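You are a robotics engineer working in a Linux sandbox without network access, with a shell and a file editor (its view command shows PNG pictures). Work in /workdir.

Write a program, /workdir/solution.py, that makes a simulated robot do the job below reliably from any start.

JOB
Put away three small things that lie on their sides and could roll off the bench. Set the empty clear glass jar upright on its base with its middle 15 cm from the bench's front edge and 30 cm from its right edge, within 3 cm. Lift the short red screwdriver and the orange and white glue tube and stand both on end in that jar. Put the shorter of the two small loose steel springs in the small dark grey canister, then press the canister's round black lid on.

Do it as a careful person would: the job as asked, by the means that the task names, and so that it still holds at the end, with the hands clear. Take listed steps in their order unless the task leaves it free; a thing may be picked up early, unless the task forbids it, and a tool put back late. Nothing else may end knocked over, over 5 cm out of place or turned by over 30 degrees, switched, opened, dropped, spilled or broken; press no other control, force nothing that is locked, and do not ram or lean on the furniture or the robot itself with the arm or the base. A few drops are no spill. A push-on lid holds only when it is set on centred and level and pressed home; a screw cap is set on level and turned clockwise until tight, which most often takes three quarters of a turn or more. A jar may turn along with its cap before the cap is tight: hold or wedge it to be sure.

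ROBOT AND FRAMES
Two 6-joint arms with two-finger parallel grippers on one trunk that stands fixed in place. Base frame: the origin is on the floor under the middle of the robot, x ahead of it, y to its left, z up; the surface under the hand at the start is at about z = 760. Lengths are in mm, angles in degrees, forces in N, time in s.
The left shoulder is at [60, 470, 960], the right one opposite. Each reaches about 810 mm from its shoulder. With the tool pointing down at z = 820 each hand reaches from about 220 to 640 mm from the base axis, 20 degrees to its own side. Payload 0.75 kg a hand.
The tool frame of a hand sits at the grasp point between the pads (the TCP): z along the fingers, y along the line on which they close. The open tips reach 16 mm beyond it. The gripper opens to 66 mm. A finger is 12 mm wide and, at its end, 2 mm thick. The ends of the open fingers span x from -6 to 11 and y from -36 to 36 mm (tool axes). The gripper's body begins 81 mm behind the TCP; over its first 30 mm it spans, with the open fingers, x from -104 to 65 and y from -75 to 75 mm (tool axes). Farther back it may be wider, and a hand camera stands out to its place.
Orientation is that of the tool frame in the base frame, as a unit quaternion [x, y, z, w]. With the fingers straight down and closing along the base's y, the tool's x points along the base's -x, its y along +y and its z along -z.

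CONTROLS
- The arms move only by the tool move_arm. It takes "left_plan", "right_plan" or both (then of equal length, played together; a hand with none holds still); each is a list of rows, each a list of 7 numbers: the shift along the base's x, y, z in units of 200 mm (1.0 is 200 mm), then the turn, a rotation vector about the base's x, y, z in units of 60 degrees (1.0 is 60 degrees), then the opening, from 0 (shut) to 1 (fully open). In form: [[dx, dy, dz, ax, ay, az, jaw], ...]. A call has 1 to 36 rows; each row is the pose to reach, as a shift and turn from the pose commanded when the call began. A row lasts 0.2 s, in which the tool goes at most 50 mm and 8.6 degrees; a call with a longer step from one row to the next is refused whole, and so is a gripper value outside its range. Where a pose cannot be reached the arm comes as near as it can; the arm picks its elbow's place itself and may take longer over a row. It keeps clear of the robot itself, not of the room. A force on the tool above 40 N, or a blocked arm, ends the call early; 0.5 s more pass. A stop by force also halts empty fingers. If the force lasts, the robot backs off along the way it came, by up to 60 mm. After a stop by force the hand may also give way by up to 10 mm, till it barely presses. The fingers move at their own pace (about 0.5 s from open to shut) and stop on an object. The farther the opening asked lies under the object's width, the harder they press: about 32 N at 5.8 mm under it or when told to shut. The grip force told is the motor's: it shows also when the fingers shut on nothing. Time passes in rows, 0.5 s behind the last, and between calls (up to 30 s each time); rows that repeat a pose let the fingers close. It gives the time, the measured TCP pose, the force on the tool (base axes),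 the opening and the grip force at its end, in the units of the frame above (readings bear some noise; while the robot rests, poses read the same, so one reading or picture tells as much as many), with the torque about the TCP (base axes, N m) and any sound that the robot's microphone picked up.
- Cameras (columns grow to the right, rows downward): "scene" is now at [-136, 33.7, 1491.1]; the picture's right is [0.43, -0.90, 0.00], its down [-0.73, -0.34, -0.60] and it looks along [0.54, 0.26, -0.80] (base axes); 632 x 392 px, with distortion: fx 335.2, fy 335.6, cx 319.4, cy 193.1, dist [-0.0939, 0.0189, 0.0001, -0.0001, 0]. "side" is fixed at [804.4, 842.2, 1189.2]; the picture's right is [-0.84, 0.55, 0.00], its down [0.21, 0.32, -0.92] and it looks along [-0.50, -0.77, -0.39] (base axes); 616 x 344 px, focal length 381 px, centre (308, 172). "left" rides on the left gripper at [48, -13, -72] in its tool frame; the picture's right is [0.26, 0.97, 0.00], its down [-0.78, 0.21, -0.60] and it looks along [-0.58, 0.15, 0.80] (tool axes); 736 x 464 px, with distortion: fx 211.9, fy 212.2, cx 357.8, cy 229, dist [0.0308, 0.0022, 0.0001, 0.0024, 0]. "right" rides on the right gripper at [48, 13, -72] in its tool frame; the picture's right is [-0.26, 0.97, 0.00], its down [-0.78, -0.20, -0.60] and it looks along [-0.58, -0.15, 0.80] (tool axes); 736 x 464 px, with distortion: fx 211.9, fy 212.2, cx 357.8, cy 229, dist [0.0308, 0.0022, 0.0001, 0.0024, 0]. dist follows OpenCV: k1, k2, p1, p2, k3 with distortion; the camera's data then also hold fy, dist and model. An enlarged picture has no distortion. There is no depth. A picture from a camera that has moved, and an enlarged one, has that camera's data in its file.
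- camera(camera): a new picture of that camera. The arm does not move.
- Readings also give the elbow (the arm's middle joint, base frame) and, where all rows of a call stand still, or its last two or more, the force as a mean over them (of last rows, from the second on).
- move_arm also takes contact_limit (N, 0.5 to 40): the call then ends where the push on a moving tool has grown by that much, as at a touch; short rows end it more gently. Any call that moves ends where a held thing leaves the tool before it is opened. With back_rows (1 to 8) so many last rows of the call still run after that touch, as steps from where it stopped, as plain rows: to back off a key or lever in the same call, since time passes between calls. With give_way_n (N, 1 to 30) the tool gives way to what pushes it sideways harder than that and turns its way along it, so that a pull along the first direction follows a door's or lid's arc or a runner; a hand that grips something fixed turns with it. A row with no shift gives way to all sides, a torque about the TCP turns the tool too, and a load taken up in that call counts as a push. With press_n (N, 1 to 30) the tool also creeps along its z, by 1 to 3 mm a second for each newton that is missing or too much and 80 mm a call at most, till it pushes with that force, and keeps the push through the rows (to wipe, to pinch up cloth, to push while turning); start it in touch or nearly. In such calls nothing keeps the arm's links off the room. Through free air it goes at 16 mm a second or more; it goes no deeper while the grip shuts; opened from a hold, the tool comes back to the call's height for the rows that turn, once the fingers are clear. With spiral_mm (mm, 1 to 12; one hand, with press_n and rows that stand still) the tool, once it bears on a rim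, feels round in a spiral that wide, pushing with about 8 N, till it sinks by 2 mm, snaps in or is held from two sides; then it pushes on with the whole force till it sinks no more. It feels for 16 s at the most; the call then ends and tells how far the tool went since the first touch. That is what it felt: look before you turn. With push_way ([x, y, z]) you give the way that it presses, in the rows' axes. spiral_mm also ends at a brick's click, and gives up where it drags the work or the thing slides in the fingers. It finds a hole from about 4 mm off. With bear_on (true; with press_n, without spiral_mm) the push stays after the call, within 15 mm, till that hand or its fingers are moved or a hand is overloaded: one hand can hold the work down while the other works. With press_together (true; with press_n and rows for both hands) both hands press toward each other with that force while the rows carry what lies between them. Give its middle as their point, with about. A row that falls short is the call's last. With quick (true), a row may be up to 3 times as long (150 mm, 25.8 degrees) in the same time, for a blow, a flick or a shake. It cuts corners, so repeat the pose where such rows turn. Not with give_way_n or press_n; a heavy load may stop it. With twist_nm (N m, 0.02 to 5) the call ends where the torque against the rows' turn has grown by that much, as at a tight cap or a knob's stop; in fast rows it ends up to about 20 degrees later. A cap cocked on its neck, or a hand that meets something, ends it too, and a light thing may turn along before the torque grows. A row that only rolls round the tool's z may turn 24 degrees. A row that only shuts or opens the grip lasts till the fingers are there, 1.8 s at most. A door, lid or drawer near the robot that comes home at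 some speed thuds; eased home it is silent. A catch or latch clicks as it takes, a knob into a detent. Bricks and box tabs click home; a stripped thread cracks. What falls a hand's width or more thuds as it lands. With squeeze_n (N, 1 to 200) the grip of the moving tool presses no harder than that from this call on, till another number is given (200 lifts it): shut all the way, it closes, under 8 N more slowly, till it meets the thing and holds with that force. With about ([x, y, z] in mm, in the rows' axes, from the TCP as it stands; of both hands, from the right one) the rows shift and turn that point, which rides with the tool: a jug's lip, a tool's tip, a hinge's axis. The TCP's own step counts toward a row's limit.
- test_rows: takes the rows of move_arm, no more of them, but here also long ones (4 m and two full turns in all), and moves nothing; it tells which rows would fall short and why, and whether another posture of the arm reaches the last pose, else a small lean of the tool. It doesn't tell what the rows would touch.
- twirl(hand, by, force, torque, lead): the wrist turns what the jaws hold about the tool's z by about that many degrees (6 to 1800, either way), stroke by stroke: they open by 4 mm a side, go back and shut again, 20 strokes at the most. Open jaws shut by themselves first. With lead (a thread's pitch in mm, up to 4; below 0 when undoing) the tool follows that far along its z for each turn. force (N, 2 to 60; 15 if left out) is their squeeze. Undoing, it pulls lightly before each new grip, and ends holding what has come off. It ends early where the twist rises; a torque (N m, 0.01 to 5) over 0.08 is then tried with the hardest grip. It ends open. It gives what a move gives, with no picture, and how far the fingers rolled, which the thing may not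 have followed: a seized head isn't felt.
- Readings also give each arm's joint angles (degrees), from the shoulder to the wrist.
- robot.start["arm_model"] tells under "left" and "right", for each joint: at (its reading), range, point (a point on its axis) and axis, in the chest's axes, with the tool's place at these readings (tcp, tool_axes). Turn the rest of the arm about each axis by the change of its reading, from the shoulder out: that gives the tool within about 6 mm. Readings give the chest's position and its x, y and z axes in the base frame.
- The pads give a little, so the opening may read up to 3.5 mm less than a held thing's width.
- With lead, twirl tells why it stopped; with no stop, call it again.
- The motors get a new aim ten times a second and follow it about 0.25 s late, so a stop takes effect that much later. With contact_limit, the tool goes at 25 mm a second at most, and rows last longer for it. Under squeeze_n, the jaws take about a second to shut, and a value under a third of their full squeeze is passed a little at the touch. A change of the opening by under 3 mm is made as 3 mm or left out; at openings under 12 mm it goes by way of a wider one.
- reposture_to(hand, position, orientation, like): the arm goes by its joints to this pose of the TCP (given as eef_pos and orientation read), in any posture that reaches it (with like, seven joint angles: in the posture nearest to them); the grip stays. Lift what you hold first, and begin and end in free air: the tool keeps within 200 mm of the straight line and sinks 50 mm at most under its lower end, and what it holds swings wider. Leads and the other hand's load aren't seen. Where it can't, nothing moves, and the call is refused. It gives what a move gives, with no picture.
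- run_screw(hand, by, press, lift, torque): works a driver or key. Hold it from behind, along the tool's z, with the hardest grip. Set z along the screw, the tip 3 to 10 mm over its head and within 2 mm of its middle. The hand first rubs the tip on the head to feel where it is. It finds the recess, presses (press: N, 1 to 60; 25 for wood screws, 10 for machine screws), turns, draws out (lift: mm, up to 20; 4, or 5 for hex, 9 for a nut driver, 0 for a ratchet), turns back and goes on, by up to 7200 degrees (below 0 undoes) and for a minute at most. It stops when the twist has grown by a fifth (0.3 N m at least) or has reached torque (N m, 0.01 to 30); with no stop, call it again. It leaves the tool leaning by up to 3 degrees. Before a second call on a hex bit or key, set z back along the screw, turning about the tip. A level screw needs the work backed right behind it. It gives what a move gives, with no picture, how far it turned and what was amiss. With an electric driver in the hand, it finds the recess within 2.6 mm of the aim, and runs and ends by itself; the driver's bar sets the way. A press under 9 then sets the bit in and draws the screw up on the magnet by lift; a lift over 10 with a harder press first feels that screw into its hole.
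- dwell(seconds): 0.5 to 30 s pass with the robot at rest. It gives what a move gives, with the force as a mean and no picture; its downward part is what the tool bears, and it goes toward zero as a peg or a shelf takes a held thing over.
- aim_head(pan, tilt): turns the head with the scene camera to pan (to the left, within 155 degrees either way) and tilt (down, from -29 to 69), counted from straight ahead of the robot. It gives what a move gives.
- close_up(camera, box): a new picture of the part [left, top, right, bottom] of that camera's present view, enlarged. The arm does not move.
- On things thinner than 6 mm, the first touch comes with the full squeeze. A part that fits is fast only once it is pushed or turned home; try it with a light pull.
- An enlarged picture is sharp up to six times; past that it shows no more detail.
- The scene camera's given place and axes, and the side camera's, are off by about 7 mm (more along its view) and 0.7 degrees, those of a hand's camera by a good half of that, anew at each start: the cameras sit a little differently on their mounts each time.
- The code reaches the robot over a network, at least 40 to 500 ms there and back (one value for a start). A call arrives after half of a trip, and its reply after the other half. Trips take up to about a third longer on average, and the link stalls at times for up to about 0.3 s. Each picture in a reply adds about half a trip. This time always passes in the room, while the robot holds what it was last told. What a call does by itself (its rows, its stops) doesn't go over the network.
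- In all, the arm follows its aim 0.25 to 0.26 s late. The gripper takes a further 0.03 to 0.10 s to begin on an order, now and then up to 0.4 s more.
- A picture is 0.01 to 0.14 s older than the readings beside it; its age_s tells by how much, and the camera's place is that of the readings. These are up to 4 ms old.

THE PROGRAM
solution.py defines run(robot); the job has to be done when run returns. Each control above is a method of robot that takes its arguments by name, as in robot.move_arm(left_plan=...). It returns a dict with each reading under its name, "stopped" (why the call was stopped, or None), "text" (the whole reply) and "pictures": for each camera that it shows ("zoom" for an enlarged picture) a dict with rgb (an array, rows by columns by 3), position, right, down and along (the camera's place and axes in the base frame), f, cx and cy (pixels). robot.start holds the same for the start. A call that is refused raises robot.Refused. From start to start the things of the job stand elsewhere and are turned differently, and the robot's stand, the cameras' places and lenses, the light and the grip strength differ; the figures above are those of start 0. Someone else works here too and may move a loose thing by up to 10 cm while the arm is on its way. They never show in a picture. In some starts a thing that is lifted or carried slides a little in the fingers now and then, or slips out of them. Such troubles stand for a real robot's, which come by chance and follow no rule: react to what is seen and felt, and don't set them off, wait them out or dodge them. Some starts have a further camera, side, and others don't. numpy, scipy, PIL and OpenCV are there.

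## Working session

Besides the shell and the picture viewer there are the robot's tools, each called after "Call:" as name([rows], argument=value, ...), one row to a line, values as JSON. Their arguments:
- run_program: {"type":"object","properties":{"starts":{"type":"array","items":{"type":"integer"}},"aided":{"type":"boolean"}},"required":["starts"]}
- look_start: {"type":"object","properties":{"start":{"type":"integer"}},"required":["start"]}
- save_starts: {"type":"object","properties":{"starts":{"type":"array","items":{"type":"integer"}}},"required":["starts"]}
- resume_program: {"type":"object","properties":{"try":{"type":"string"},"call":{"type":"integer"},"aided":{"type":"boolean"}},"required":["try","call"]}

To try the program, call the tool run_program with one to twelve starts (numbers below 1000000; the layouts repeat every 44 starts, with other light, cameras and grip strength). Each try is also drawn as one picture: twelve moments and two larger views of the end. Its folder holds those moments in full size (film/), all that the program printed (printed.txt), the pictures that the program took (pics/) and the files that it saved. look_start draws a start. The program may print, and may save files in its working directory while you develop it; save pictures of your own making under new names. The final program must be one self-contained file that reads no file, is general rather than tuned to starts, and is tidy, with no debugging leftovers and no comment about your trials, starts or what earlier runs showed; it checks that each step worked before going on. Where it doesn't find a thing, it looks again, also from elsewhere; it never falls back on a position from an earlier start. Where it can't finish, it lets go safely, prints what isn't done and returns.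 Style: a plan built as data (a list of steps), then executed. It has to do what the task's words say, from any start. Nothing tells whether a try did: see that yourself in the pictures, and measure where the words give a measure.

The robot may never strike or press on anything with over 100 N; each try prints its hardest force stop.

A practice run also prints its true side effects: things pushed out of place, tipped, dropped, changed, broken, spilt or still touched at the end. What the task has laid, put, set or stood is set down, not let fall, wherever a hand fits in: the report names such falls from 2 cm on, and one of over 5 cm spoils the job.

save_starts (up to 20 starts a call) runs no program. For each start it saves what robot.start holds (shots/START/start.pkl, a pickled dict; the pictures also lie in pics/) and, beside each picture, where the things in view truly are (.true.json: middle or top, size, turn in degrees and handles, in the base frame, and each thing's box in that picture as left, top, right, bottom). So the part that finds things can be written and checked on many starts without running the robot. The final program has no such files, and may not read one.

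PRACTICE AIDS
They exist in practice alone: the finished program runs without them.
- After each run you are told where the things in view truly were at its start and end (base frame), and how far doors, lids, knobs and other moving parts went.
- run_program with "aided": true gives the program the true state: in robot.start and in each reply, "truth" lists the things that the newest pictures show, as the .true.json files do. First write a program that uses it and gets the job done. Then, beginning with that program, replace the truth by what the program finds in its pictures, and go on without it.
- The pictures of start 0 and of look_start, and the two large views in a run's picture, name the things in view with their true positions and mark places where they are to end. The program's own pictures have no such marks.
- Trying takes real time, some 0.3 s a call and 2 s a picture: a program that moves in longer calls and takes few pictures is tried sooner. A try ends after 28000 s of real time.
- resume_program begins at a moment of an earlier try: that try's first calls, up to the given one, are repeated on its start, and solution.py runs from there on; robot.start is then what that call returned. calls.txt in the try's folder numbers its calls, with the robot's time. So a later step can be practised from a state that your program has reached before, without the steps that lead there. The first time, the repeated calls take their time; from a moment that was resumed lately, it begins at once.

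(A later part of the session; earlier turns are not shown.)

```bash
cd /workdir && wc -l src/* && cat src/a_core.py src/b_robot.py
```

```text
  323 src/a_core.py
  146 src/b_robot.py
  191 src/c_calib.py
  336 src/d_vision.py
   77 src/e_bench.py
  379 src/f_hands.py
  492 src/g_job.py
 1944 total
"""Put the screwdriver and the glue tube in the jar and the short spring in the canister.

The arms' readings are off by joint offsets, so the program first calibrates both arms and
the cameras against each other from pictures of the bench. All later poses are true poses in
the base frame (mm, radians unless a name says degrees), held as 4 x 4 matrices.
"""
import collections
import contextlib
import copy
import itertools

import cv2
import numpy as np
from scipy import ndimage
from scipy.spatial import ConvexHull
from scipy.spatial.transform import Rotation

TABLE = 760.0
UP = np.array([0.0, 0.0, 1.0])
OPEN = 66.0
PADS = np.array([3.0, 0.0, 16.0])  # middle between the ends of the fingers, in the tool frame
# Cross sections of one finger: tool z, half width along x, inner and outer face along y.
FINGER = np.array([[16, 5.5, 0, 1.6], [0, 11, 1.4, 8], [-20, 18, 3.2, 17],
                   [-40, 26, 5, 25], [-55, 30, 6.3, 27], [-78, 30, 6.3, 27]])


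class Trouble(Exception):
    """A step did not work out."""


# ---------------------------------------------------------------- geometry

def unit(v):
    v = np.asarray(v, float)
    return v / np.linalg.norm(v, axis=-1, keepdims=True)


def rot(vector):
    return cv2.Rodrigues(np.asarray(vector, float))[0]


def rotvec(matrix):
    return Rotation.from_matrix(matrix[:3, :3]).as_rotvec()


def pose(rotation, position):
    matrix = np.eye(4)
    matrix[:3, :3], matrix[:3, 3] = rotation, position
    return matrix


def inverse(matrix):
    return pose(matrix[:3, :3].T, -matrix[:3, :3].T @ matrix[:3, 3])


def apply(matrix, points):
    return np.asarray(points, float) @ matrix[:3, :3].T + matrix[:3, 3]


def shifted(matrix, by):
    return pose(matrix[:3, :3], matrix[:3, 3] + by)


def difference(target, now):
    """Shift and turn (base axes) that lead from one pose to another."""
    return target[:3, 3] - now[:3, 3], rotvec(target[:3, :3] @ now[:3, :3].T)


def blend(first, last, share):
    shift, turn = difference(last, first)
    return pose(rot(turn * share) @ first[:3, :3], first[:3, 3] + shift * share)


def flat(degrees):
    """The level direction with this heading."""
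    a = np.radians(degrees)
    return np.array([np.cos(a), np.sin(a), 0.0])


def heading_of(vector):
    return np.degrees(np.arctan2(vector[1], vector[0]))


def facing(heading, pitch=0.0, spin=0.0):
    """Tool axes: fingers down, swung forward by pitch along heading, spun about themselves."""
    return (rot(UP * np.radians(heading)) @ rot([0, -np.radians(pitch), 0])
            @ np.diag([-1.0, 1.0, -1.0]) @ rot(UP * np.radians(spin)))


def pads_at(rotation, point):
    """The tool pose that has the middle of the fingertips' ends at a point."""
    return pose(rotation, point - rotation @ PADS)


def skew(v):
    return np.cross(np.eye(3), np.asarray(v)[..., None, :])


def fingers(gap):
    """Corners of the cross sections of both fingers in the tool frame."""
    return np.array([[[PADS[0] + sx * half, side * (gap / 2 + y), z]
                      for z, half, *faces in FINGER for sx in (-1, 1) for y in faces]
                     for side in (-1, 1)])


def block(*ranges):
    """Points all through a box."""
    return np.array(list(itertools.product(*(np.linspace(low, high, int((high - low) / 20) + 2)
                                             for low, high in ranges))))


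# The rest of a hand in the tool frame: finger rail, camera, camera bracket and wrist.
HAND = [block((-30, 30), (-75, 75), (-111, -78)), block((30, 65), (-32, 32), (-111, -77)),
        block((-104, -30), (-25, 25), (-135, -81)), block((-30, 30), (-32, 32), (-225, -111))]


# ---------------------------------------------------------------- cameras

class View:
    """One picture with its camera model."""

    def __init__(self, picture, camera, joints=None):
        self.rgb = np.ascontiguousarray(picture['rgb'])
        self.camera, self.joints = camera, joints
        axes = np.array([picture['right'], picture['down'], picture['along']], float).T
        self.told = pose(Rotation.from_matrix(axes).as_matrix(), picture['position'])
        self.pose = self.told
        self.focal = np.array([picture['f'], picture.get('fy', picture['f'])], float)
        self.middle = np.array([picture['cx'], picture['cy']], float)
        dist = picture.get('dist')
        self.dist = np.zeros(5) if dist is None else np.array(dist, float)
        self.size = np.array(self.rgb.shape[1::-1])
        self.free = np.full(self.rgb.shape[:2], 255, np.uint8)
        self.blockers = []

    @property
    def place(self):
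        return self.pose[:3, 3]

    def project(self, points):
        """Pixels of base-frame points; far outside the picture for those behind the camera."""
        q = (np.asarray(points, float) - self.place) @ self.pose[:3, :3]
        depth = np.maximum(q[..., 2], 1e-3)
        x, y = np.clip(q[..., 0] / depth, -4, 4), np.clip(q[..., 1] / depth, -4, 4)
        if self.dist.any():
            k1, k2, p1, p2, k3 = self.dist
            r2 = x * x + y * y
            gain = 1 + r2 * (k1 + r2 * (k2 + r2 * k3))
            x, y = (x * gain + 2 * p1 * x * y + p2 * (r2 + 2 * x * x),
                    y * gain + 2 * p2 * x * y + p1 * (r2 + 2 * y * y))
        return np.stack([x, y], -1) * self.focal + self.middle

    def sample(self, image, points, smooth=True):
        """Values of an image of this view at base-frame points (0 outside the picture)."""
        pixels = self.project(points).astype(np.float32)
        count = pixels.size // 2
        grid = np.zeros((-(-count // 1024) * 1024, 2), np.float32)
        grid[:count] = pixels.reshape(-1, 2)
        found = cv2.remap(image, grid.reshape(-1, 1024, 2), None,
                          cv2.INTER_LINEAR if smooth else cv2.INTER_NEAREST)
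        tail = image.shape[2:]
        return found.reshape((-1,) + tail)[:count].reshape(pixels.shape[:-1] + tail)

    def sees(self, points):
        return self.sample(self.free, points, smooth=False) > 0

    def scale(self, points):
        """Pixels per mm at these points."""
        return self.focal[0] / np.maximum((points - self.place) @ self.pose[:3, 2], 20)

    def crop(self, point, radius):
        """The part of the view that shows a ball round a point, or None."""
        pixels = self.project(point + radius * np.array(list(itertools.product((-1, 1), repeat=3))))
        low = np.clip(pixels.min(0), 0, self.size).astype(int)
        high = np.clip(pixels.max(0), 0, self.size).astype(int)
        if (high - low).min() < 8:
            return None
        part = copy.copy(self)
        window = slice(low[1], high[1]), slice(low[0], high[0])
        part.rgb, part.free = self.rgb[window].copy(), self.free[window].copy()
        part.middle, part.size = self.middle - low, high - low
        return part

    def balance(self):
        """Scale the colours so that the bench top comes out an even light grey."""
        grid = plane_grid((240, 680), (-160, 460), TABLE, 4)
        colours = np.float32(self.sample(self.rgb, grid)[self.sees(grid)])
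        colours = colours[colours.min(1) > np.maximum(0.7 * colours.max(1), 70)]
        if len(colours) > 40:
            white = np.median(colours[colours.sum(1) >= np.median(colours.sum(1))], 0)
            self.rgb = np.uint8(np.clip(self.rgb * (200 / np.maximum(white, 90)), 0, 255))

    def hide(self, points, margin=0.0):
        """Note a convex body that hides what lies behind it."""
        ahead = points[unit(points - self.place) @ self.pose[:3, 2] > 0.1]
        if len(ahead) >= 3:
            self.blockers.append(ConvexHull(points).equations - [0, 0, 0, margin])
            hull = cv2.convexHull(np.int32(np.clip(self.project(ahead), -9000, 9000)))
            cv2.fillConvexPoly(self.free, hull, 0)
            cv2.polylines(self.free, [hull], True, 0, int(2 * margin * self.scale(ahead[0])) + 1)

    def shows(self, points, border):
        """Which points lie inside the picture by border pixels, with no known body before them."""
        pixels = self.project(points)
        shown = ((pixels > border) & (pixels < self.size - 1 - border)).all(1)
        for faces in self.blockers:
            rate = (points - self.place) @ faces[:, :3].T + 1e-9
            share = -(faces[:, :3] @ self.place + faces[:, 3]) / rate
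            enters, leaves = np.where(rate < 0, share, 0).max(1), np.where(rate > 0, share, 1).min(1)
            shown &= enters >= np.minimum(leaves, 1)
        return shown


def plane_grid(x_range, y_range, z, step):
    """Points of a level grid; rows run along y, columns along x."""
    x, y = np.meshgrid(np.arange(*x_range, step), np.arange(*y_range, step))
    return np.stack([x, y, np.full_like(x, z)], -1).astype(float)


# ---------------------------------------------------------------- arms

class Arm:
    """Kinematics of one arm, with the calibrated difference between read and true pose."""
    JOINTS = [0, 1, 3, 4, 5, 6]

    def __init__(self, name, start):
        model = start['arm_model'][name]
        chest = pose(np.array(start['chest axes']).T, start['chest position'])
        pick = lambda key: np.array([model[key][j] for j in self.JOINTS], float)
        self.name = name
        self.axes = unit(pick('axis')) @ chest[:3, :3].T
        self.points = apply(chest, pick('point'))
        self.zero, self.limits = np.radians(pick('at')), np.radians(pick('range'))
        tool_axes = Rotation.from_matrix(np.array(model['tool_axes']).T).as_matrix()
        self.tool = chest @ pose(tool_axes, model['tcp'])
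        self.offsets = np.zeros(8)
        self.read(start)
        self.commanded, self.jaw = self.told, min(self.gap / OPEN, 1.0)
        self.lead, self.bias, self.doubt = np.zeros(6), np.zeros(6), 1.0
        self.load = None

    def read(self, reply):
        name = self.name
        self.joints = np.radians(reply[name + '_joint angles'])[self.JOINTS]
        self.told = pose(Rotation.from_quat(reply[name + '_orientation']).as_matrix(),
                         reply[name + '_eef_pos'])
        self.gap = reply[name + '_finger_gap']
        self.force = np.array(reply[name + '_contact_force'])

    def chain(self, joints):
        """Joint axes, points on them and the tool pose."""
        turn, shift = np.eye(3), np.zeros(3)
        axes, points = np.empty((6, 3)), np.empty((6, 3))
        for j, angle in enumerate(joints - self.zero):
            axes[j], points[j] = turn @ self.axes[j], turn @ self.points[j] + shift
            turn = turn @ rot(self.axes[j] * angle)
            shift = points[j] - turn @ self.points[j]
        return axes, points, pose(turn, shift) @ self.tool

    def error_terms(self, joints):
        """Joint errors per calibration number: six offsets, sag of shoulder and elbow."""
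        axes, points, tool = self.chain(joints)
        hand = apply(tool, [0, 0, -130])
        terms = np.c_[np.eye(6), np.zeros((6, 2))]
        for k, j in enumerate((1, 2)):
            terms[j, 6 + k] = axes[j] @ np.cross(hand - points[j], -UP) / 300
        return terms

    def correction(self, joints):
        """The rigid motion that takes read poses to true ones in this posture."""
        true = joints + self.error_terms(joints) @ self.offsets
        return self.chain(true)[2] @ inverse(self.chain(joints)[2])

    @property
    def pose(self):
        return self.correction(self.joints) @ self.told

    def solve(self, target, seed):
        """Joint angles near the seed that give this read pose, or None."""
        joints = np.array(seed, float)
        for _ in range(40):
            axes, points, tool = self.chain(joints)
            shift, turn = difference(target, tool)
            if np.linalg.norm(shift) < 0.02 and np.linalg.norm(turn) < 2e-4:
                return joints
            jacobian = np.r_[np.cross(axes, tool[:3, 3] - points).T, 200 * axes.T]
            step = np.linalg.solve(jacobian.T @ jacobian + 4 * np.eye(6),
                                   jacobian.T @ np.r_[shift, 200 * turn])
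            joints += step * min(1.0, 0.5 / np.abs(step).max())
        return None

    def posture(self, target, margin=3.0):
        """Read joint angles for a true pose (elbow up, wrist bent down), or None."""
        wrist = apply(target, [0, 0, -200]) - self.points[0]
        seed = np.radians([0, 20, 75, 0, 85, 0])
        now = self.chain(seed)[1][4] - self.points[0]
        seed[0] += self.axes[0, 2] * np.radians(heading_of(wrist) - heading_of(now))
        axes, _, tool = self.chain(seed)
        seed[5] += axes[5] @ rotvec(target[:3, :3] @ tool[:3, :3].T)
        joints = self.solve(target, seed)
        if joints is None:
            return None
        joints -= self.error_terms(joints) @ self.offsets
        joints = (joints + np.pi) % (2 * np.pi) - np.pi
        return joints if self.room(joints) > margin and joints[4] > 0.15 else None

    def command_for(self, told, joints):
        """The command that brings the arm to a read pose against its friction and sag.

        Each joint's lead runs from -1 to 1 over the band in which its friction holds it still.
        """
        tool = self.chain(joints)[2]
        load = np.hypot(*(apply(tool, [0, 0, -150]) - self.points[1])[:2]) / 500
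        lag = self.lead * [0.1, 0.72 + 0.45 * load, 0.45, 0.05, 0.2, 0.15]
        lag[1] -= 1.3 * load
        aim = self.chain(joints + np.radians(lag))[2] @ inverse(tool) @ told
        return pose(rot(self.bias[3:]) @ aim[:3, :3], aim[:3, 3] + self.bias[:3])

    def room(self, joints):
        """Degrees to the nearest joint limit; a stretched elbow counts as one."""
        spare = np.degrees(np.minimum(joints - self.limits[:, 0], self.limits[:, 1] - joints))
        spare[2] -= 14
        return spare.min()


class Body:
    """Moves the arms to true poses and takes calibrated pictures."""

    def __init__(self, robot):
        self.robot = robot
        self.arms = {name: Arm(name, robot.start) for name in ('left', 'right')}
        self.mounts = {name: np.zeros(6) for name in ('left', 'right', 'scene')}
        self.lenses = {name: View(robot.start['pictures'][name], name) for name in self.mounts}
        self.on_hand = {name: inverse(arm.told) @ self.lenses[name].told
                        for name, arm in self.arms.items()}
        self.reply, self.sounds = robot.start, ''

    def call(self, control, **arguments):
        try:
            self.reply = getattr(self.robot, control)(**arguments)
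        except self.robot.Refused as refusal:
            raise Trouble(f'{control} was refused: {refusal}')
        for arm in self.arms.values():
            arm.read(self.reply)
        self.sounds += str(self.reply.get('heard', ''))
        return self.reply

    # ---- pictures

    def locate(self, view):
        """Give a view its calibrated camera pose."""
        mount = self.mounts[view.camera]
        view.pose = view.told @ pose(rot(mount[:3]), mount[3:])
        if view.joints is not None:
            view.pose = self.arms[view.camera].correction(view.joints) @ view.pose
        return view

    def finish(self, picture, camera):
        arm = self.arms.get(camera)
        view = self.locate(View(picture, camera, arm.joints.copy() if arm else None))
        for other in self.arms.values():
            for points in fingers(other.gap):
                view.hide(apply(other.pose, points[points[:, 2] > -60]), 1.2)
            for points in HAND if other is not arm else ():
                view.hide(apply(other.pose, points))
        view.balance()
        return view

    def look(self, camera):
        self.lenses[camera] = self.finish(self.robot.camera(camera=camera)['pictures'][camera], camera)
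        return self.lenses[camera]

    def eye(self, camera, tool=None):
        """The camera's model at its present place, or with its hand at a true pose."""
        view = copy.copy(self.lenses[camera])
        view.free, view.blockers = np.full_like(view.free, 255), []
        if camera in self.arms:
            mount = self.mounts[camera]
            tool = self.arms[camera].pose if tool is None else tool
            view.pose = tool @ self.on_hand[camera] @ pose(rot(mount[:3]), mount[3:])
        return view

    def zoom(self, camera, point, radius):
        """An enlarged picture of a ball round a point."""
        view = self.eye(camera)
        rim = point + radius * np.r_[view.pose[:3, :2].T, -view.pose[:3, :2].T]
        pixels = view.project(rim)
        share = np.clip((np.ptp(pixels, axis=0) / view.size).max(), 1 / 6, 0.9)
        span = np.ceil(view.size * share)
        corner = np.clip(np.round(pixels.mean(0) - span / 2), 0, view.size - 1 - span)
        box = [int(n) for n in (*corner, *(corner + span))]
        return self.finish(self.robot.close_up(camera=camera, box=box)['pictures']['zoom'], camera)

    # ---- motion

    def play(self, arm, poses, **options):
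        """Run commanded poses as rows; returns why the call stopped, or None."""
        rows, last = [], arm.commanded
        for target in poses:
            shift, turn = difference(target, last)
            count = int(max(np.linalg.norm(shift) / 48, np.degrees(np.linalg.norm(turn)) / 8.2)) + 1
            rows += [blend(last, target, (k + 1) / count) for k in range(count)]
            last = target
        for first in range(0, len(rows), 36):
            part = rows[first:first + 36]
            steps = [difference(target, arm.commanded) for target in part]
            plan = [[*map(float, shift / 200), *map(float, np.degrees(turn) / 60), float(arm.jaw)]
                    for shift, turn in steps]
            stopped = self.call('move_arm', **{arm.name + '_plan': plan}, **options)['stopped']
            if stopped:
                arm.commanded, arm.doubt = arm.told, 1.0
                return stopped
            arm.commanded = part[-1]
        return None

    def route(self, arm, targets, stride):
        """Read poses and joints along straight lines through true poses."""
        path, now, joints = [], arm.told, arm.solve(arm.told, arm.joints)
        joints = arm.joints if joints is None else joints
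        for target in targets:
            goal = arm.posture(target, margin=0)
            if goal is None:
                raise Trouble(f'the {arm.name} hand cannot reach {target[:3, 3].round()}')
            end = inverse(arm.correction(goal)) @ target
            exact = arm.solve(end, goal)
            goal = goal if exact is None else exact
            shift = end[:3, 3] - now[:3, 3]
            between = lambda share: arm.chain(joints + (goal - joints) * share)[2]
            sweep = sum(np.linalg.norm(difference(between((k + 1) / 6), between(k / 6))[1])
                        for k in range(6))
            count = int(np.ceil(max(np.linalg.norm(shift) / stride, np.degrees(sweep) / 6.5, 1)))
            seed = joints
            for share in np.arange(1, count + 1) / count:
                turn = between(share) if sweep > 0.2 and share < 1 else blend(now, end, share)
                told = pose(turn[:3, :3], now[:3, 3] + shift * share)
                exact = arm.solve(told, seed)
                seed = joints + (goal - joints) * share if exact is None else exact
                path.append((told, seed))
            now, joints = end, goal
        return path

    def go(self, arm, *targets, stride=40.0, free=True, **options):
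        """Move through true poses; in free air the miss at the end corrects later commands."""
        path = self.route(arm, targets, stride)
        poses, last = [], arm.solve(arm.told, arm.joints)
        for told, joints in path:
            step = joints - (arm.joints if last is None else last)
            arm.lead = np.clip(arm.lead + step / np.radians(0.08), -1, 1)
            poses.append(arm.command_for(told, joints))
            last = joints
        stopped = self.play(arm, poses + poses[-1:], **options)
        if free and not stopped:
            shift, turn = difference(path[-1][0], arm.told)
            arm.bias += arm.doubt * np.r_[np.clip(shift, -15, 15), np.clip(turn, -0.03, 0.03) / 2]
            arm.doubt = 0.55
        return stopped

    def press(self, arm, force, **options):
        """Creep down and push with a force; returns how far the tool sank."""
        before = arm.told
        if not self.play(arm, [arm.commanded] * 15, press_n=force, push_way=[0, 0, -1], **options):
            arm.commanded, arm.doubt = shifted(arm.commanded, UP * (arm.told - before)[2, 3]), 1.0
        return before[2, 3] - arm.told[2, 3]

    def jaws(self, arm, gap, **options):
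        """Set the opening in mm and wait for the fingers."""
        arm.jaw = np.clip(gap / OPEN, 0, 1)
        self.play(arm, [arm.commanded] * 2, **options)
        return arm.gap
```

```bash
cd /workdir && cat src/f_hands.py
```

```text
# ---------------------------------------------------------------- moving among things

class Unreachable(Trouble):
    """No pose for a step is within reach and clear of obstacles."""


def raised(tool, height):
    return shifted(tool, UP * max(height - tool[2, 3], 0))


def backed(tool, by):
    return shifted(tool, -by * tool[:3, 2])


def angle_between(one, other):
    return np.degrees(np.linalg.norm(difference(one, other)[1]))


def lowest(tool, points):
    return apply(tool, points.reshape(-1, 3))[:, 2].min()


class Load:
    """A held thing: its middle and axis in the tool frame."""

    def __init__(self, thing, tool):
        self.thing = thing
        self.middle, self.axis = apply(inverse(tool), thing.middle), thing.axis @ tool[:3, :3]

    def follow(self, tool):
        self.thing.middle, self.thing.axis = apply(tool, self.middle), tool[:3, :3] @ self.axis

    def points(self):
        local = copy.copy(self.thing)
        local.middle, local.axis = self.middle, self.axis
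        return local.rim_points()

    @property
    def held_at(self):
        """How far from the thing's lower end the fingertips are."""
        return (PADS - self.middle) @ self.axis + self.thing.length / 2

    def upright(self, heading, foot, tilt=0.0):
        """The tool pose that has the thing upright, or tilted, with its lower end at a point."""
        rotation = facing(heading, tilt + np.degrees(np.arctan2(-self.axis[0], -self.axis[2])))
        return pose(rotation, foot - rotation @ (self.middle - self.axis * self.thing.length / 2))


class Hands:
    """Moves the hands clear of obstacles and keeps track of the things."""

    def __init__(self, robot):
        self.body = Body(robot)
        self.arms = list(self.body.arms.values())
        self.things = things()
        self.bench = self.views = None

    def other(self, arm):
        return next(one for one in self.arms if one is not arm)

    def holder(self, thing):
        return next((arm for arm in self.arms if arm.load and arm.load.thing is thing), None)

    def free_arms(self):
        return [arm for arm in self.arms if not arm.load]

    def heading(self, arm, point):
        return heading_of(point - arm.points[0])

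    def clearance(self, points, but=None):
        """From each point to the clutter and to the things that rest on the bench."""
        return np.min([self.bench.distance(points)] + [
            thing.distance(points) for thing in self.things.values()
            if thing.known and thing is not but and not self.holder(thing)], 0)

    def distance(self, points):
        return min(self.clearance(points).min(), points[:, 2].min() - TABLE)

    def bare_spots(self, radius):
        """(cost, point) for places on the front part of the bench with that much room round them."""
        places = np.array(list(itertools.product(range(80, 260, 25), range(70, 400, 25))))
        points = np.array([self.bench.at(back, left, 2) for back, left in places])
        return [(max(70 - room, 0) / 4 + max(130 - back, 0) / 10, point - 2 * UP)
                for (back, _), point, room in zip(places, points, self.clearance(points)) if room > radius]

    def room(self, arm, tool, joints):
        """The room round the hand and the forearm; the fingers need less of it, their ends none."""
        roots = fingers(24).reshape(-1, 3)
        elbow, _, wrist = arm.chain(joints)[1][2:5]
        return min(self.distance(apply(tool, np.concatenate(HAND))),
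                   self.distance(apply(tool, roots[roots[:, 2] < -30])) + 8,
                   self.bench.distance(np.linspace(wrist, elbow, 10)).min() - 30)

    def strain(self, arm, tool):
        """How bad a pose is: 0 if it is well within reach and clear of obstacles."""
        joints = arm.posture(tool)
        if joints is None:
            return np.inf
        return (max(32 - arm.room(joints), 0) ** 2 / 10
                + max(20 - self.room(arm, tool, joints), 0) ** 2 / 5)

    def easiest(self, options, what, limit=90):
        """Of options (cost, [(arm, pose), ...], choice), the choice with least cost and strain."""
        best, least = None, limit
        for cost, poses, choice in sorted(options, key=lambda option: option[0]):
            for arm, tool in poses:
                cost += self.strain(arm, tool) if cost < least else 0
            if cost < least:
                best, least = choice, cost
                seen = poses  #dev
        self.note(what, 'cost', round(least, 1), best is not None and [(a.name, self.angles(t), round(a.room(a.posture(t))), round(self.room(a, t, a.posture(t)))) for a, t in seen])  #dev
        if best is None:
            raise Unreachable(f'no hand can {what}')
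        return best

    # ---- moving

    def check_load(self, arm):
        if arm.load:
            thing = arm.load.thing
            arm.load.follow(arm.pose)
            if arm.gap < 1.5:
                self.note('LOST', thing.name, arm.gap, arm.pose[:3, 3], self.true(thing))  #dev
                arm.load, thing.known = None, False
                raise Trouble(f'the {thing.name} slipped out of the fingers')

    def move(self, arm, *targets, **options):
        """Move through free air."""
        stopped = self.body.go(arm, *targets, **options)
        if stopped:
            self.note('STOPPED', stopped)  #dev
            self.body.call('dwell', seconds=1.5)
        self.check_load(arm)
        if stopped:
            raise Trouble(f'the {arm.name} hand was {stopped}')

    def settle(self, arm, target, within=1.0):
        """Move to a pose and correct until the fingertips are there."""
        bias, misses = arm.bias.copy(), []
        for count in range(8):
            self.move(arm, target, stride=20)
            misses.append(apply(target, PADS) - apply(arm.pose, PADS))
            if np.linalg.norm(misses[-1]) < within + 0.1 * count:
                break
            if count > 1 and (misses[-3:] @ unit(misses[-1])).min() > 3.5:
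                arm.bias = bias
                raise Trouble(f'something is in the way of the {arm.name} hand')
        self.note('  settle', count + 1, round(np.linalg.norm(misses[-1]), 1))  #dev

    def travel(self, arm, target):
        """Go to a pose over whatever stands in the way."""
        hanging = np.r_[fingers(arm.gap)[:, 0], arm.load.points() if arm.load else [PADS]]
        ways = []
        for height in (0, 880, 930, 990, 1060):
            way = [raised(arm.pose, height), raised(target, height), target]
            try:
                path = self.body.route(arm, way, 15)
            except Trouble:
                continue
            tools = [(arm.correction(joints) @ told, joints) for told, joints in path]
            rooms = [min(self.room(arm, tool, joints), self.distance(apply(tool, hanging)))
                     for tool, joints in tools]
            shortfall = min(30, rooms[0], rooms[-1]) - min(rooms)
            ways.append((max(shortfall, 3), height, way, min(rooms)))
            if shortfall <= 3:
                break
        if not ways or min(ways)[3] < 2:
            raise Unreachable(f'the {arm.name} hand has no free way')
        way = min(ways)[2]
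        self.move(arm, *[tool for tool, last in zip(way, [arm.pose] + way)
                         if np.abs(tool - last).max() > 0.01] or [target])

    def park(self, arm):
        if np.linalg.norm(arm.pose[:3, 3] - PARK[arm.name][:3, 3]) > 60:
            self.travel(arm, PARK[arm.name])

    def bring(self, arm, target):
        """Send the other hand out of the way and go to a pose."""
        self.park(self.other(arm))
        self.travel(arm, target)

    def rise(self, arm, height, stride=15):
        """Go straight up by a height, or by as much of it as the arm reaches."""
        for share in (1, 0.75, 0.5, 0.25):
            target = shifted(arm.pose, UP * height * share)
            if arm.posture(target) is not None:
                return self.move(arm, target, stride=stride)

    def touch_down(self, arm, tool, beyond):
        """Lower the hand a little beyond a pose; returns how far over that pose it came to rest."""
        self.body.go(arm, shifted(tool, -UP * beyond), stride=5, free=False)
        self.check_load(arm)
        self.note('down', difference(arm.pose, tool)[0], arm.force, self.body.reply['stopped'] or '')  #dev
        return arm.pose[2, 3] - tool[2, 3]

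    # ---- looking

    def pictures(self, thing, cameras, radius=None):
        """Enlarged pictures of a thing; whatever else a hand holds may hide it."""
        views = [self.body.zoom(camera, thing.middle, radius or thing.extent + 12) for camera in cameras]
        for view, arm in itertools.product(views, self.arms):
            if arm.load and arm.load.thing is not thing:
                view.hide(arm.load.thing.rim_points(), 2.0)
        return views

    def refit(self, thing, arm, doubt=1.0):
        """Update a resting thing's place from a hand's picture; False if it is not there."""
        views = self.pictures(thing, [arm.name])
        middle, axis, score = fit_resting(thing, views, thing.middle, thing.axis)
        self.note('refit', thing.name, round(score, 2), 'by', middle - thing.middle, 'vs truth', self.off(thing, middle, axis), views, thing, middle, axis)  #dev
        thing.known = score >= thing.sure * doubt
        if thing.known and thing.twin:
            twin = max(fit_resting(thing.twin, views, middle + axis * by, axis)[2] for by in (-8, 8))
            self.note('  twin', round(twin, 2))  #dev
            thing.known = score > twin
        if thing.known:
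            thing.middle, thing.axis = middle, axis
        return thing.known

    def sight(self, arm, thing, tool):
        """The cost of looking at a thing from a pose: it should show whole and from straight above."""
        view = self.body.eye(arm.name, tool)
        for points in [*fingers(arm.gap), *([arm.load.points()] if arm.load else [])]:
            view.hide(apply(tool, points), 3.0)
        hidden = 1 - view.shows(thing.rim_points(), 12).mean()
        return 60 * hidden + 10 * np.linalg.norm(unit(view.place - thing.middle)[:2])

    def look_from_above(self, thing, height=130):
        """Bring a free hand's camera over the place where a thing is thought to be."""
        options = []
        for arm, pitch, turn, ahead, higher in itertools.product(
                self.free_arms(), (-15, 0, 20, 40), (0, -45, 45), (40, 0, -50), (0, 50)):
            heading = self.heading(arm, thing.middle) + turn
            tool = pads_at(facing(heading, pitch),
                           np.r_[thing.middle[:2], TABLE + height + higher] + ahead * flat(heading))
            away = np.linalg.norm(tool[:3, 3] - arm.pose[:3, 3])
            options.append((self.sight(arm, thing, tool) + abs(turn) / 30 + higher / 20 + away / 200,
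                            [(arm, tool)], (arm, tool)))
        arm, tool = self.easiest(options, f'look at the {thing.name}')
        self.bring(arm, tool)
        return arm

    def spot(self, thing, views, near=None):
        """Find a thing on the bench, or near a point; doubtful places are looked at from close by."""
        low, high = self.bench.at(0, 0), self.bench.at(Bench.DEPTH, Bench.WIDTH)
        if near is not None:
            low, high = np.maximum(low, near - 170), np.minimum(high, near + 170)
        thing.known, thing.base, before = False, TABLE, thing.middle
        found = [place for place in search(thing, views, *np.c_[low, high][:2])
                 if self.bench.holds(place[0])]
        self.note('spot', thing.name, [(m[:2].round().tolist(), round(float(s), 2)) for m, _, s in found[:3]], self.true(thing))  #dev
        scores = [score for _, _, score in found] + [0, 0]
        plain = not thing.afar and scores[0] > max(0.4, scores[1] + 0.1)
        for thing.middle, thing.axis, score in found[:8 if thing.afar else 3]:
            with contextlib.suppress(Unreachable):
                if plain or score > 0.2 and self.refit(thing, self.look_from_above(thing), 1.3):
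                    thing.known = True
                    return True
        thing.middle = before
        return False

    def glance(self, thing):
        """Pictures of the bench round the place where a thing last was."""
        point = np.r_[thing.middle[:2], TABLE]
        views = []
        for x, y in ((0, 0), (-90, 0), (0, 90), (70, 0), (0, -90), (-110, -80), (-110, 80)):
            options = [(pitch / 10 + 30 * bool(arm.load) + np.linalg.norm(point - arm.pose[:3, 3]) / 100,
                        [(arm, tool)], (arm, tool))
                       for arm, pitch in itertools.product(self.arms, (0, 20, 40))
                       for tool in [pads_at(facing(self.heading(arm, point), pitch), point + [x, y, 200])]]
            with contextlib.suppress(Unreachable):
                arm, tool = self.easiest(options, 'look round', 70)
                self.bring(arm, tool)
                views.append(self.body.look(arm.name))
                if arm.load:
                    views[-1].hide(arm.load.thing.rim_points(), 2.0)
        return views + [self.body.zoom('scene', point, 170)]

    def locate(self, thing):
        """Find a thing whose place is not known: round where it last was, then on the whole bench."""
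        if thing.known:
            return
        if thing.middle is None:
            self.spot(thing, self.views)
        else:
            self.spot(thing, self.glance(thing), thing.middle)
        if not thing.known:
            for arm in self.arms:
                self.park(arm)
            self.views = survey(self.body)
            if not self.spot(thing, self.views):
                raise Trouble(f'the {thing.name} was not found')

    def home_in(self, thing, choose, heights):
        """Approach a resting thing along the fingers and look at it anew at each height.

        choose() gives the arm and its pose at the thing; the last estimate of both is returned.
        """
        over = lambda tool, height: backed(tool, -height / tool[2, 2])
        for _ in range(4):
            self.locate(thing)
            arm, tool = choose()
            relative, start = inverse(thing.frame) @ tool, thing.middle
            self.bring(arm, over(tool, heights[0]))
            for height in heights:
                if height != heights[0]:
                    self.settle(arm, over(thing.frame @ relative, height), 2.0)
                if not self.refit(thing, arm) or np.linalg.norm(thing.middle - start) > 12:
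                    self.move(arm, over(tool, heights[0]))
                    break
            else:
                return arm, thing.frame @ relative
        raise Trouble(f'the {thing.name} did not stay in sight')

    def bring_over(self, arm, vessel, choose):
        """Bring the load over a vessel, look at both and return the pose that choose() then gives."""
        self.locate(vessel)
        tool = choose()
        for _ in range(5):
            ahead, height = -unit(tool[:3, 0] * [1, 1, 0]), self.headroom(arm, vessel, tool) + 15
            places = [shifted(tool, UP * height + ahead * by) for by in range(-90, 61, 10)]
            self.bring(arm, self.easiest([(self.sight(arm, vessel, place), [(arm, place)], place)
                                          for place in places], f'look at the {vessel.name}', 200))
            self.inspect(arm, arm.name, 'scene')
            there = self.refit(vessel, arm)
            self.locate(vessel)
            last, tool = tool, choose()
            if there and np.linalg.norm(difference(tool, last)[0]) < 14 and angle_between(tool, last) < 16:
                return tool
        raise Trouble(f'the {vessel.name} did not stay in sight')

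    def contents(self, vessel):
        return [thing for thing in self.things.values() if thing.vessel is vessel]

    def headroom(self, arm, vessel, tool):
        """How far over a pose the load is just clear of a vessel and what stands in it."""
        top = max(thing.at(thing.length)[2] for thing in [vessel] + self.contents(vessel))
        return top + 8 - lowest(tool, arm.load.points())

    # ---- holding

    def grip(self, arm, thing, width, force, centred=True):
        """Close the fingers on a thing that is this wide between them."""
        for _ in range(3):
            gap = self.body.jaws(arm, 0, squeeze_n=force)
            if not self.body.reply['stopped']:
                break
        self.note('grip', thing.name, 'gap', gap, 'of', round(width, 1), self.body.reply[arm.name + '_finger_force'], 'force', arm.force)  #dev
        if not max(width - 4.5, width / 4, 1.8) < gap < width + 3:
            self.body.jaws(arm, width + 8)
            raise Trouble(f'the fingers did not close on the {thing.name}')
        arm.load, thing.vessel, thing.base = Load(thing, arm.pose), None, TABLE
        if centred:
            arm.load.middle[1], arm.load.axis = 0, unit(arm.load.axis * [1, 0, 1])

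    def release(self, arm, by):
        arm.load = None
        self.body.jaws(arm, arm.gap + by)

    def inspect(self, arm, *cameras):
        """Find out from enlarged pictures how a held thing lies in the fingers."""
        load, tool, thing = arm.load, arm.pose, arm.load.thing
        views = self.pictures(thing, cameras)
        pivot = load.middle + load.axis * (load.axis @ (PADS - load.middle))
        ways = np.array([load.axis, np.cross([0, 1, 0], load.axis), [0, 1, 0]])

        def place(numbers):
            turns = Rotation.from_rotvec(numbers[:, 3:] * [0, 1, 0])
            middles = pivot + turns.apply(load.middle - pivot + numbers[:, :3] @ ways)
            return apply(tool, middles), turns.apply(load.axis) @ tool[:3, :3].T

        steps, spreads = np.array([1, 0.7, 0.5, 2.5 / thing.length]), np.array([2.5, 1.5, 1.5, 0.07])
        middle, axis, score = fit_closely(thing, views, place, steps, spreads)
        self.note('inspect', thing.name, round(score, 2), ways @ ((middle - thing.middle) @ tool[:3, :3]), round(np.degrees(np.cross(thing.axis, axis) @ tool[:3, 1]), 1), 'gap', arm.gap, 'vs truth', self.off(thing, middle, axis), views, thing, middle, axis)  #dev
        if score >= 0.6 * thing.sure:
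            thing.middle, thing.axis = middle, axis
            arm.load = Load(thing, tool)
```

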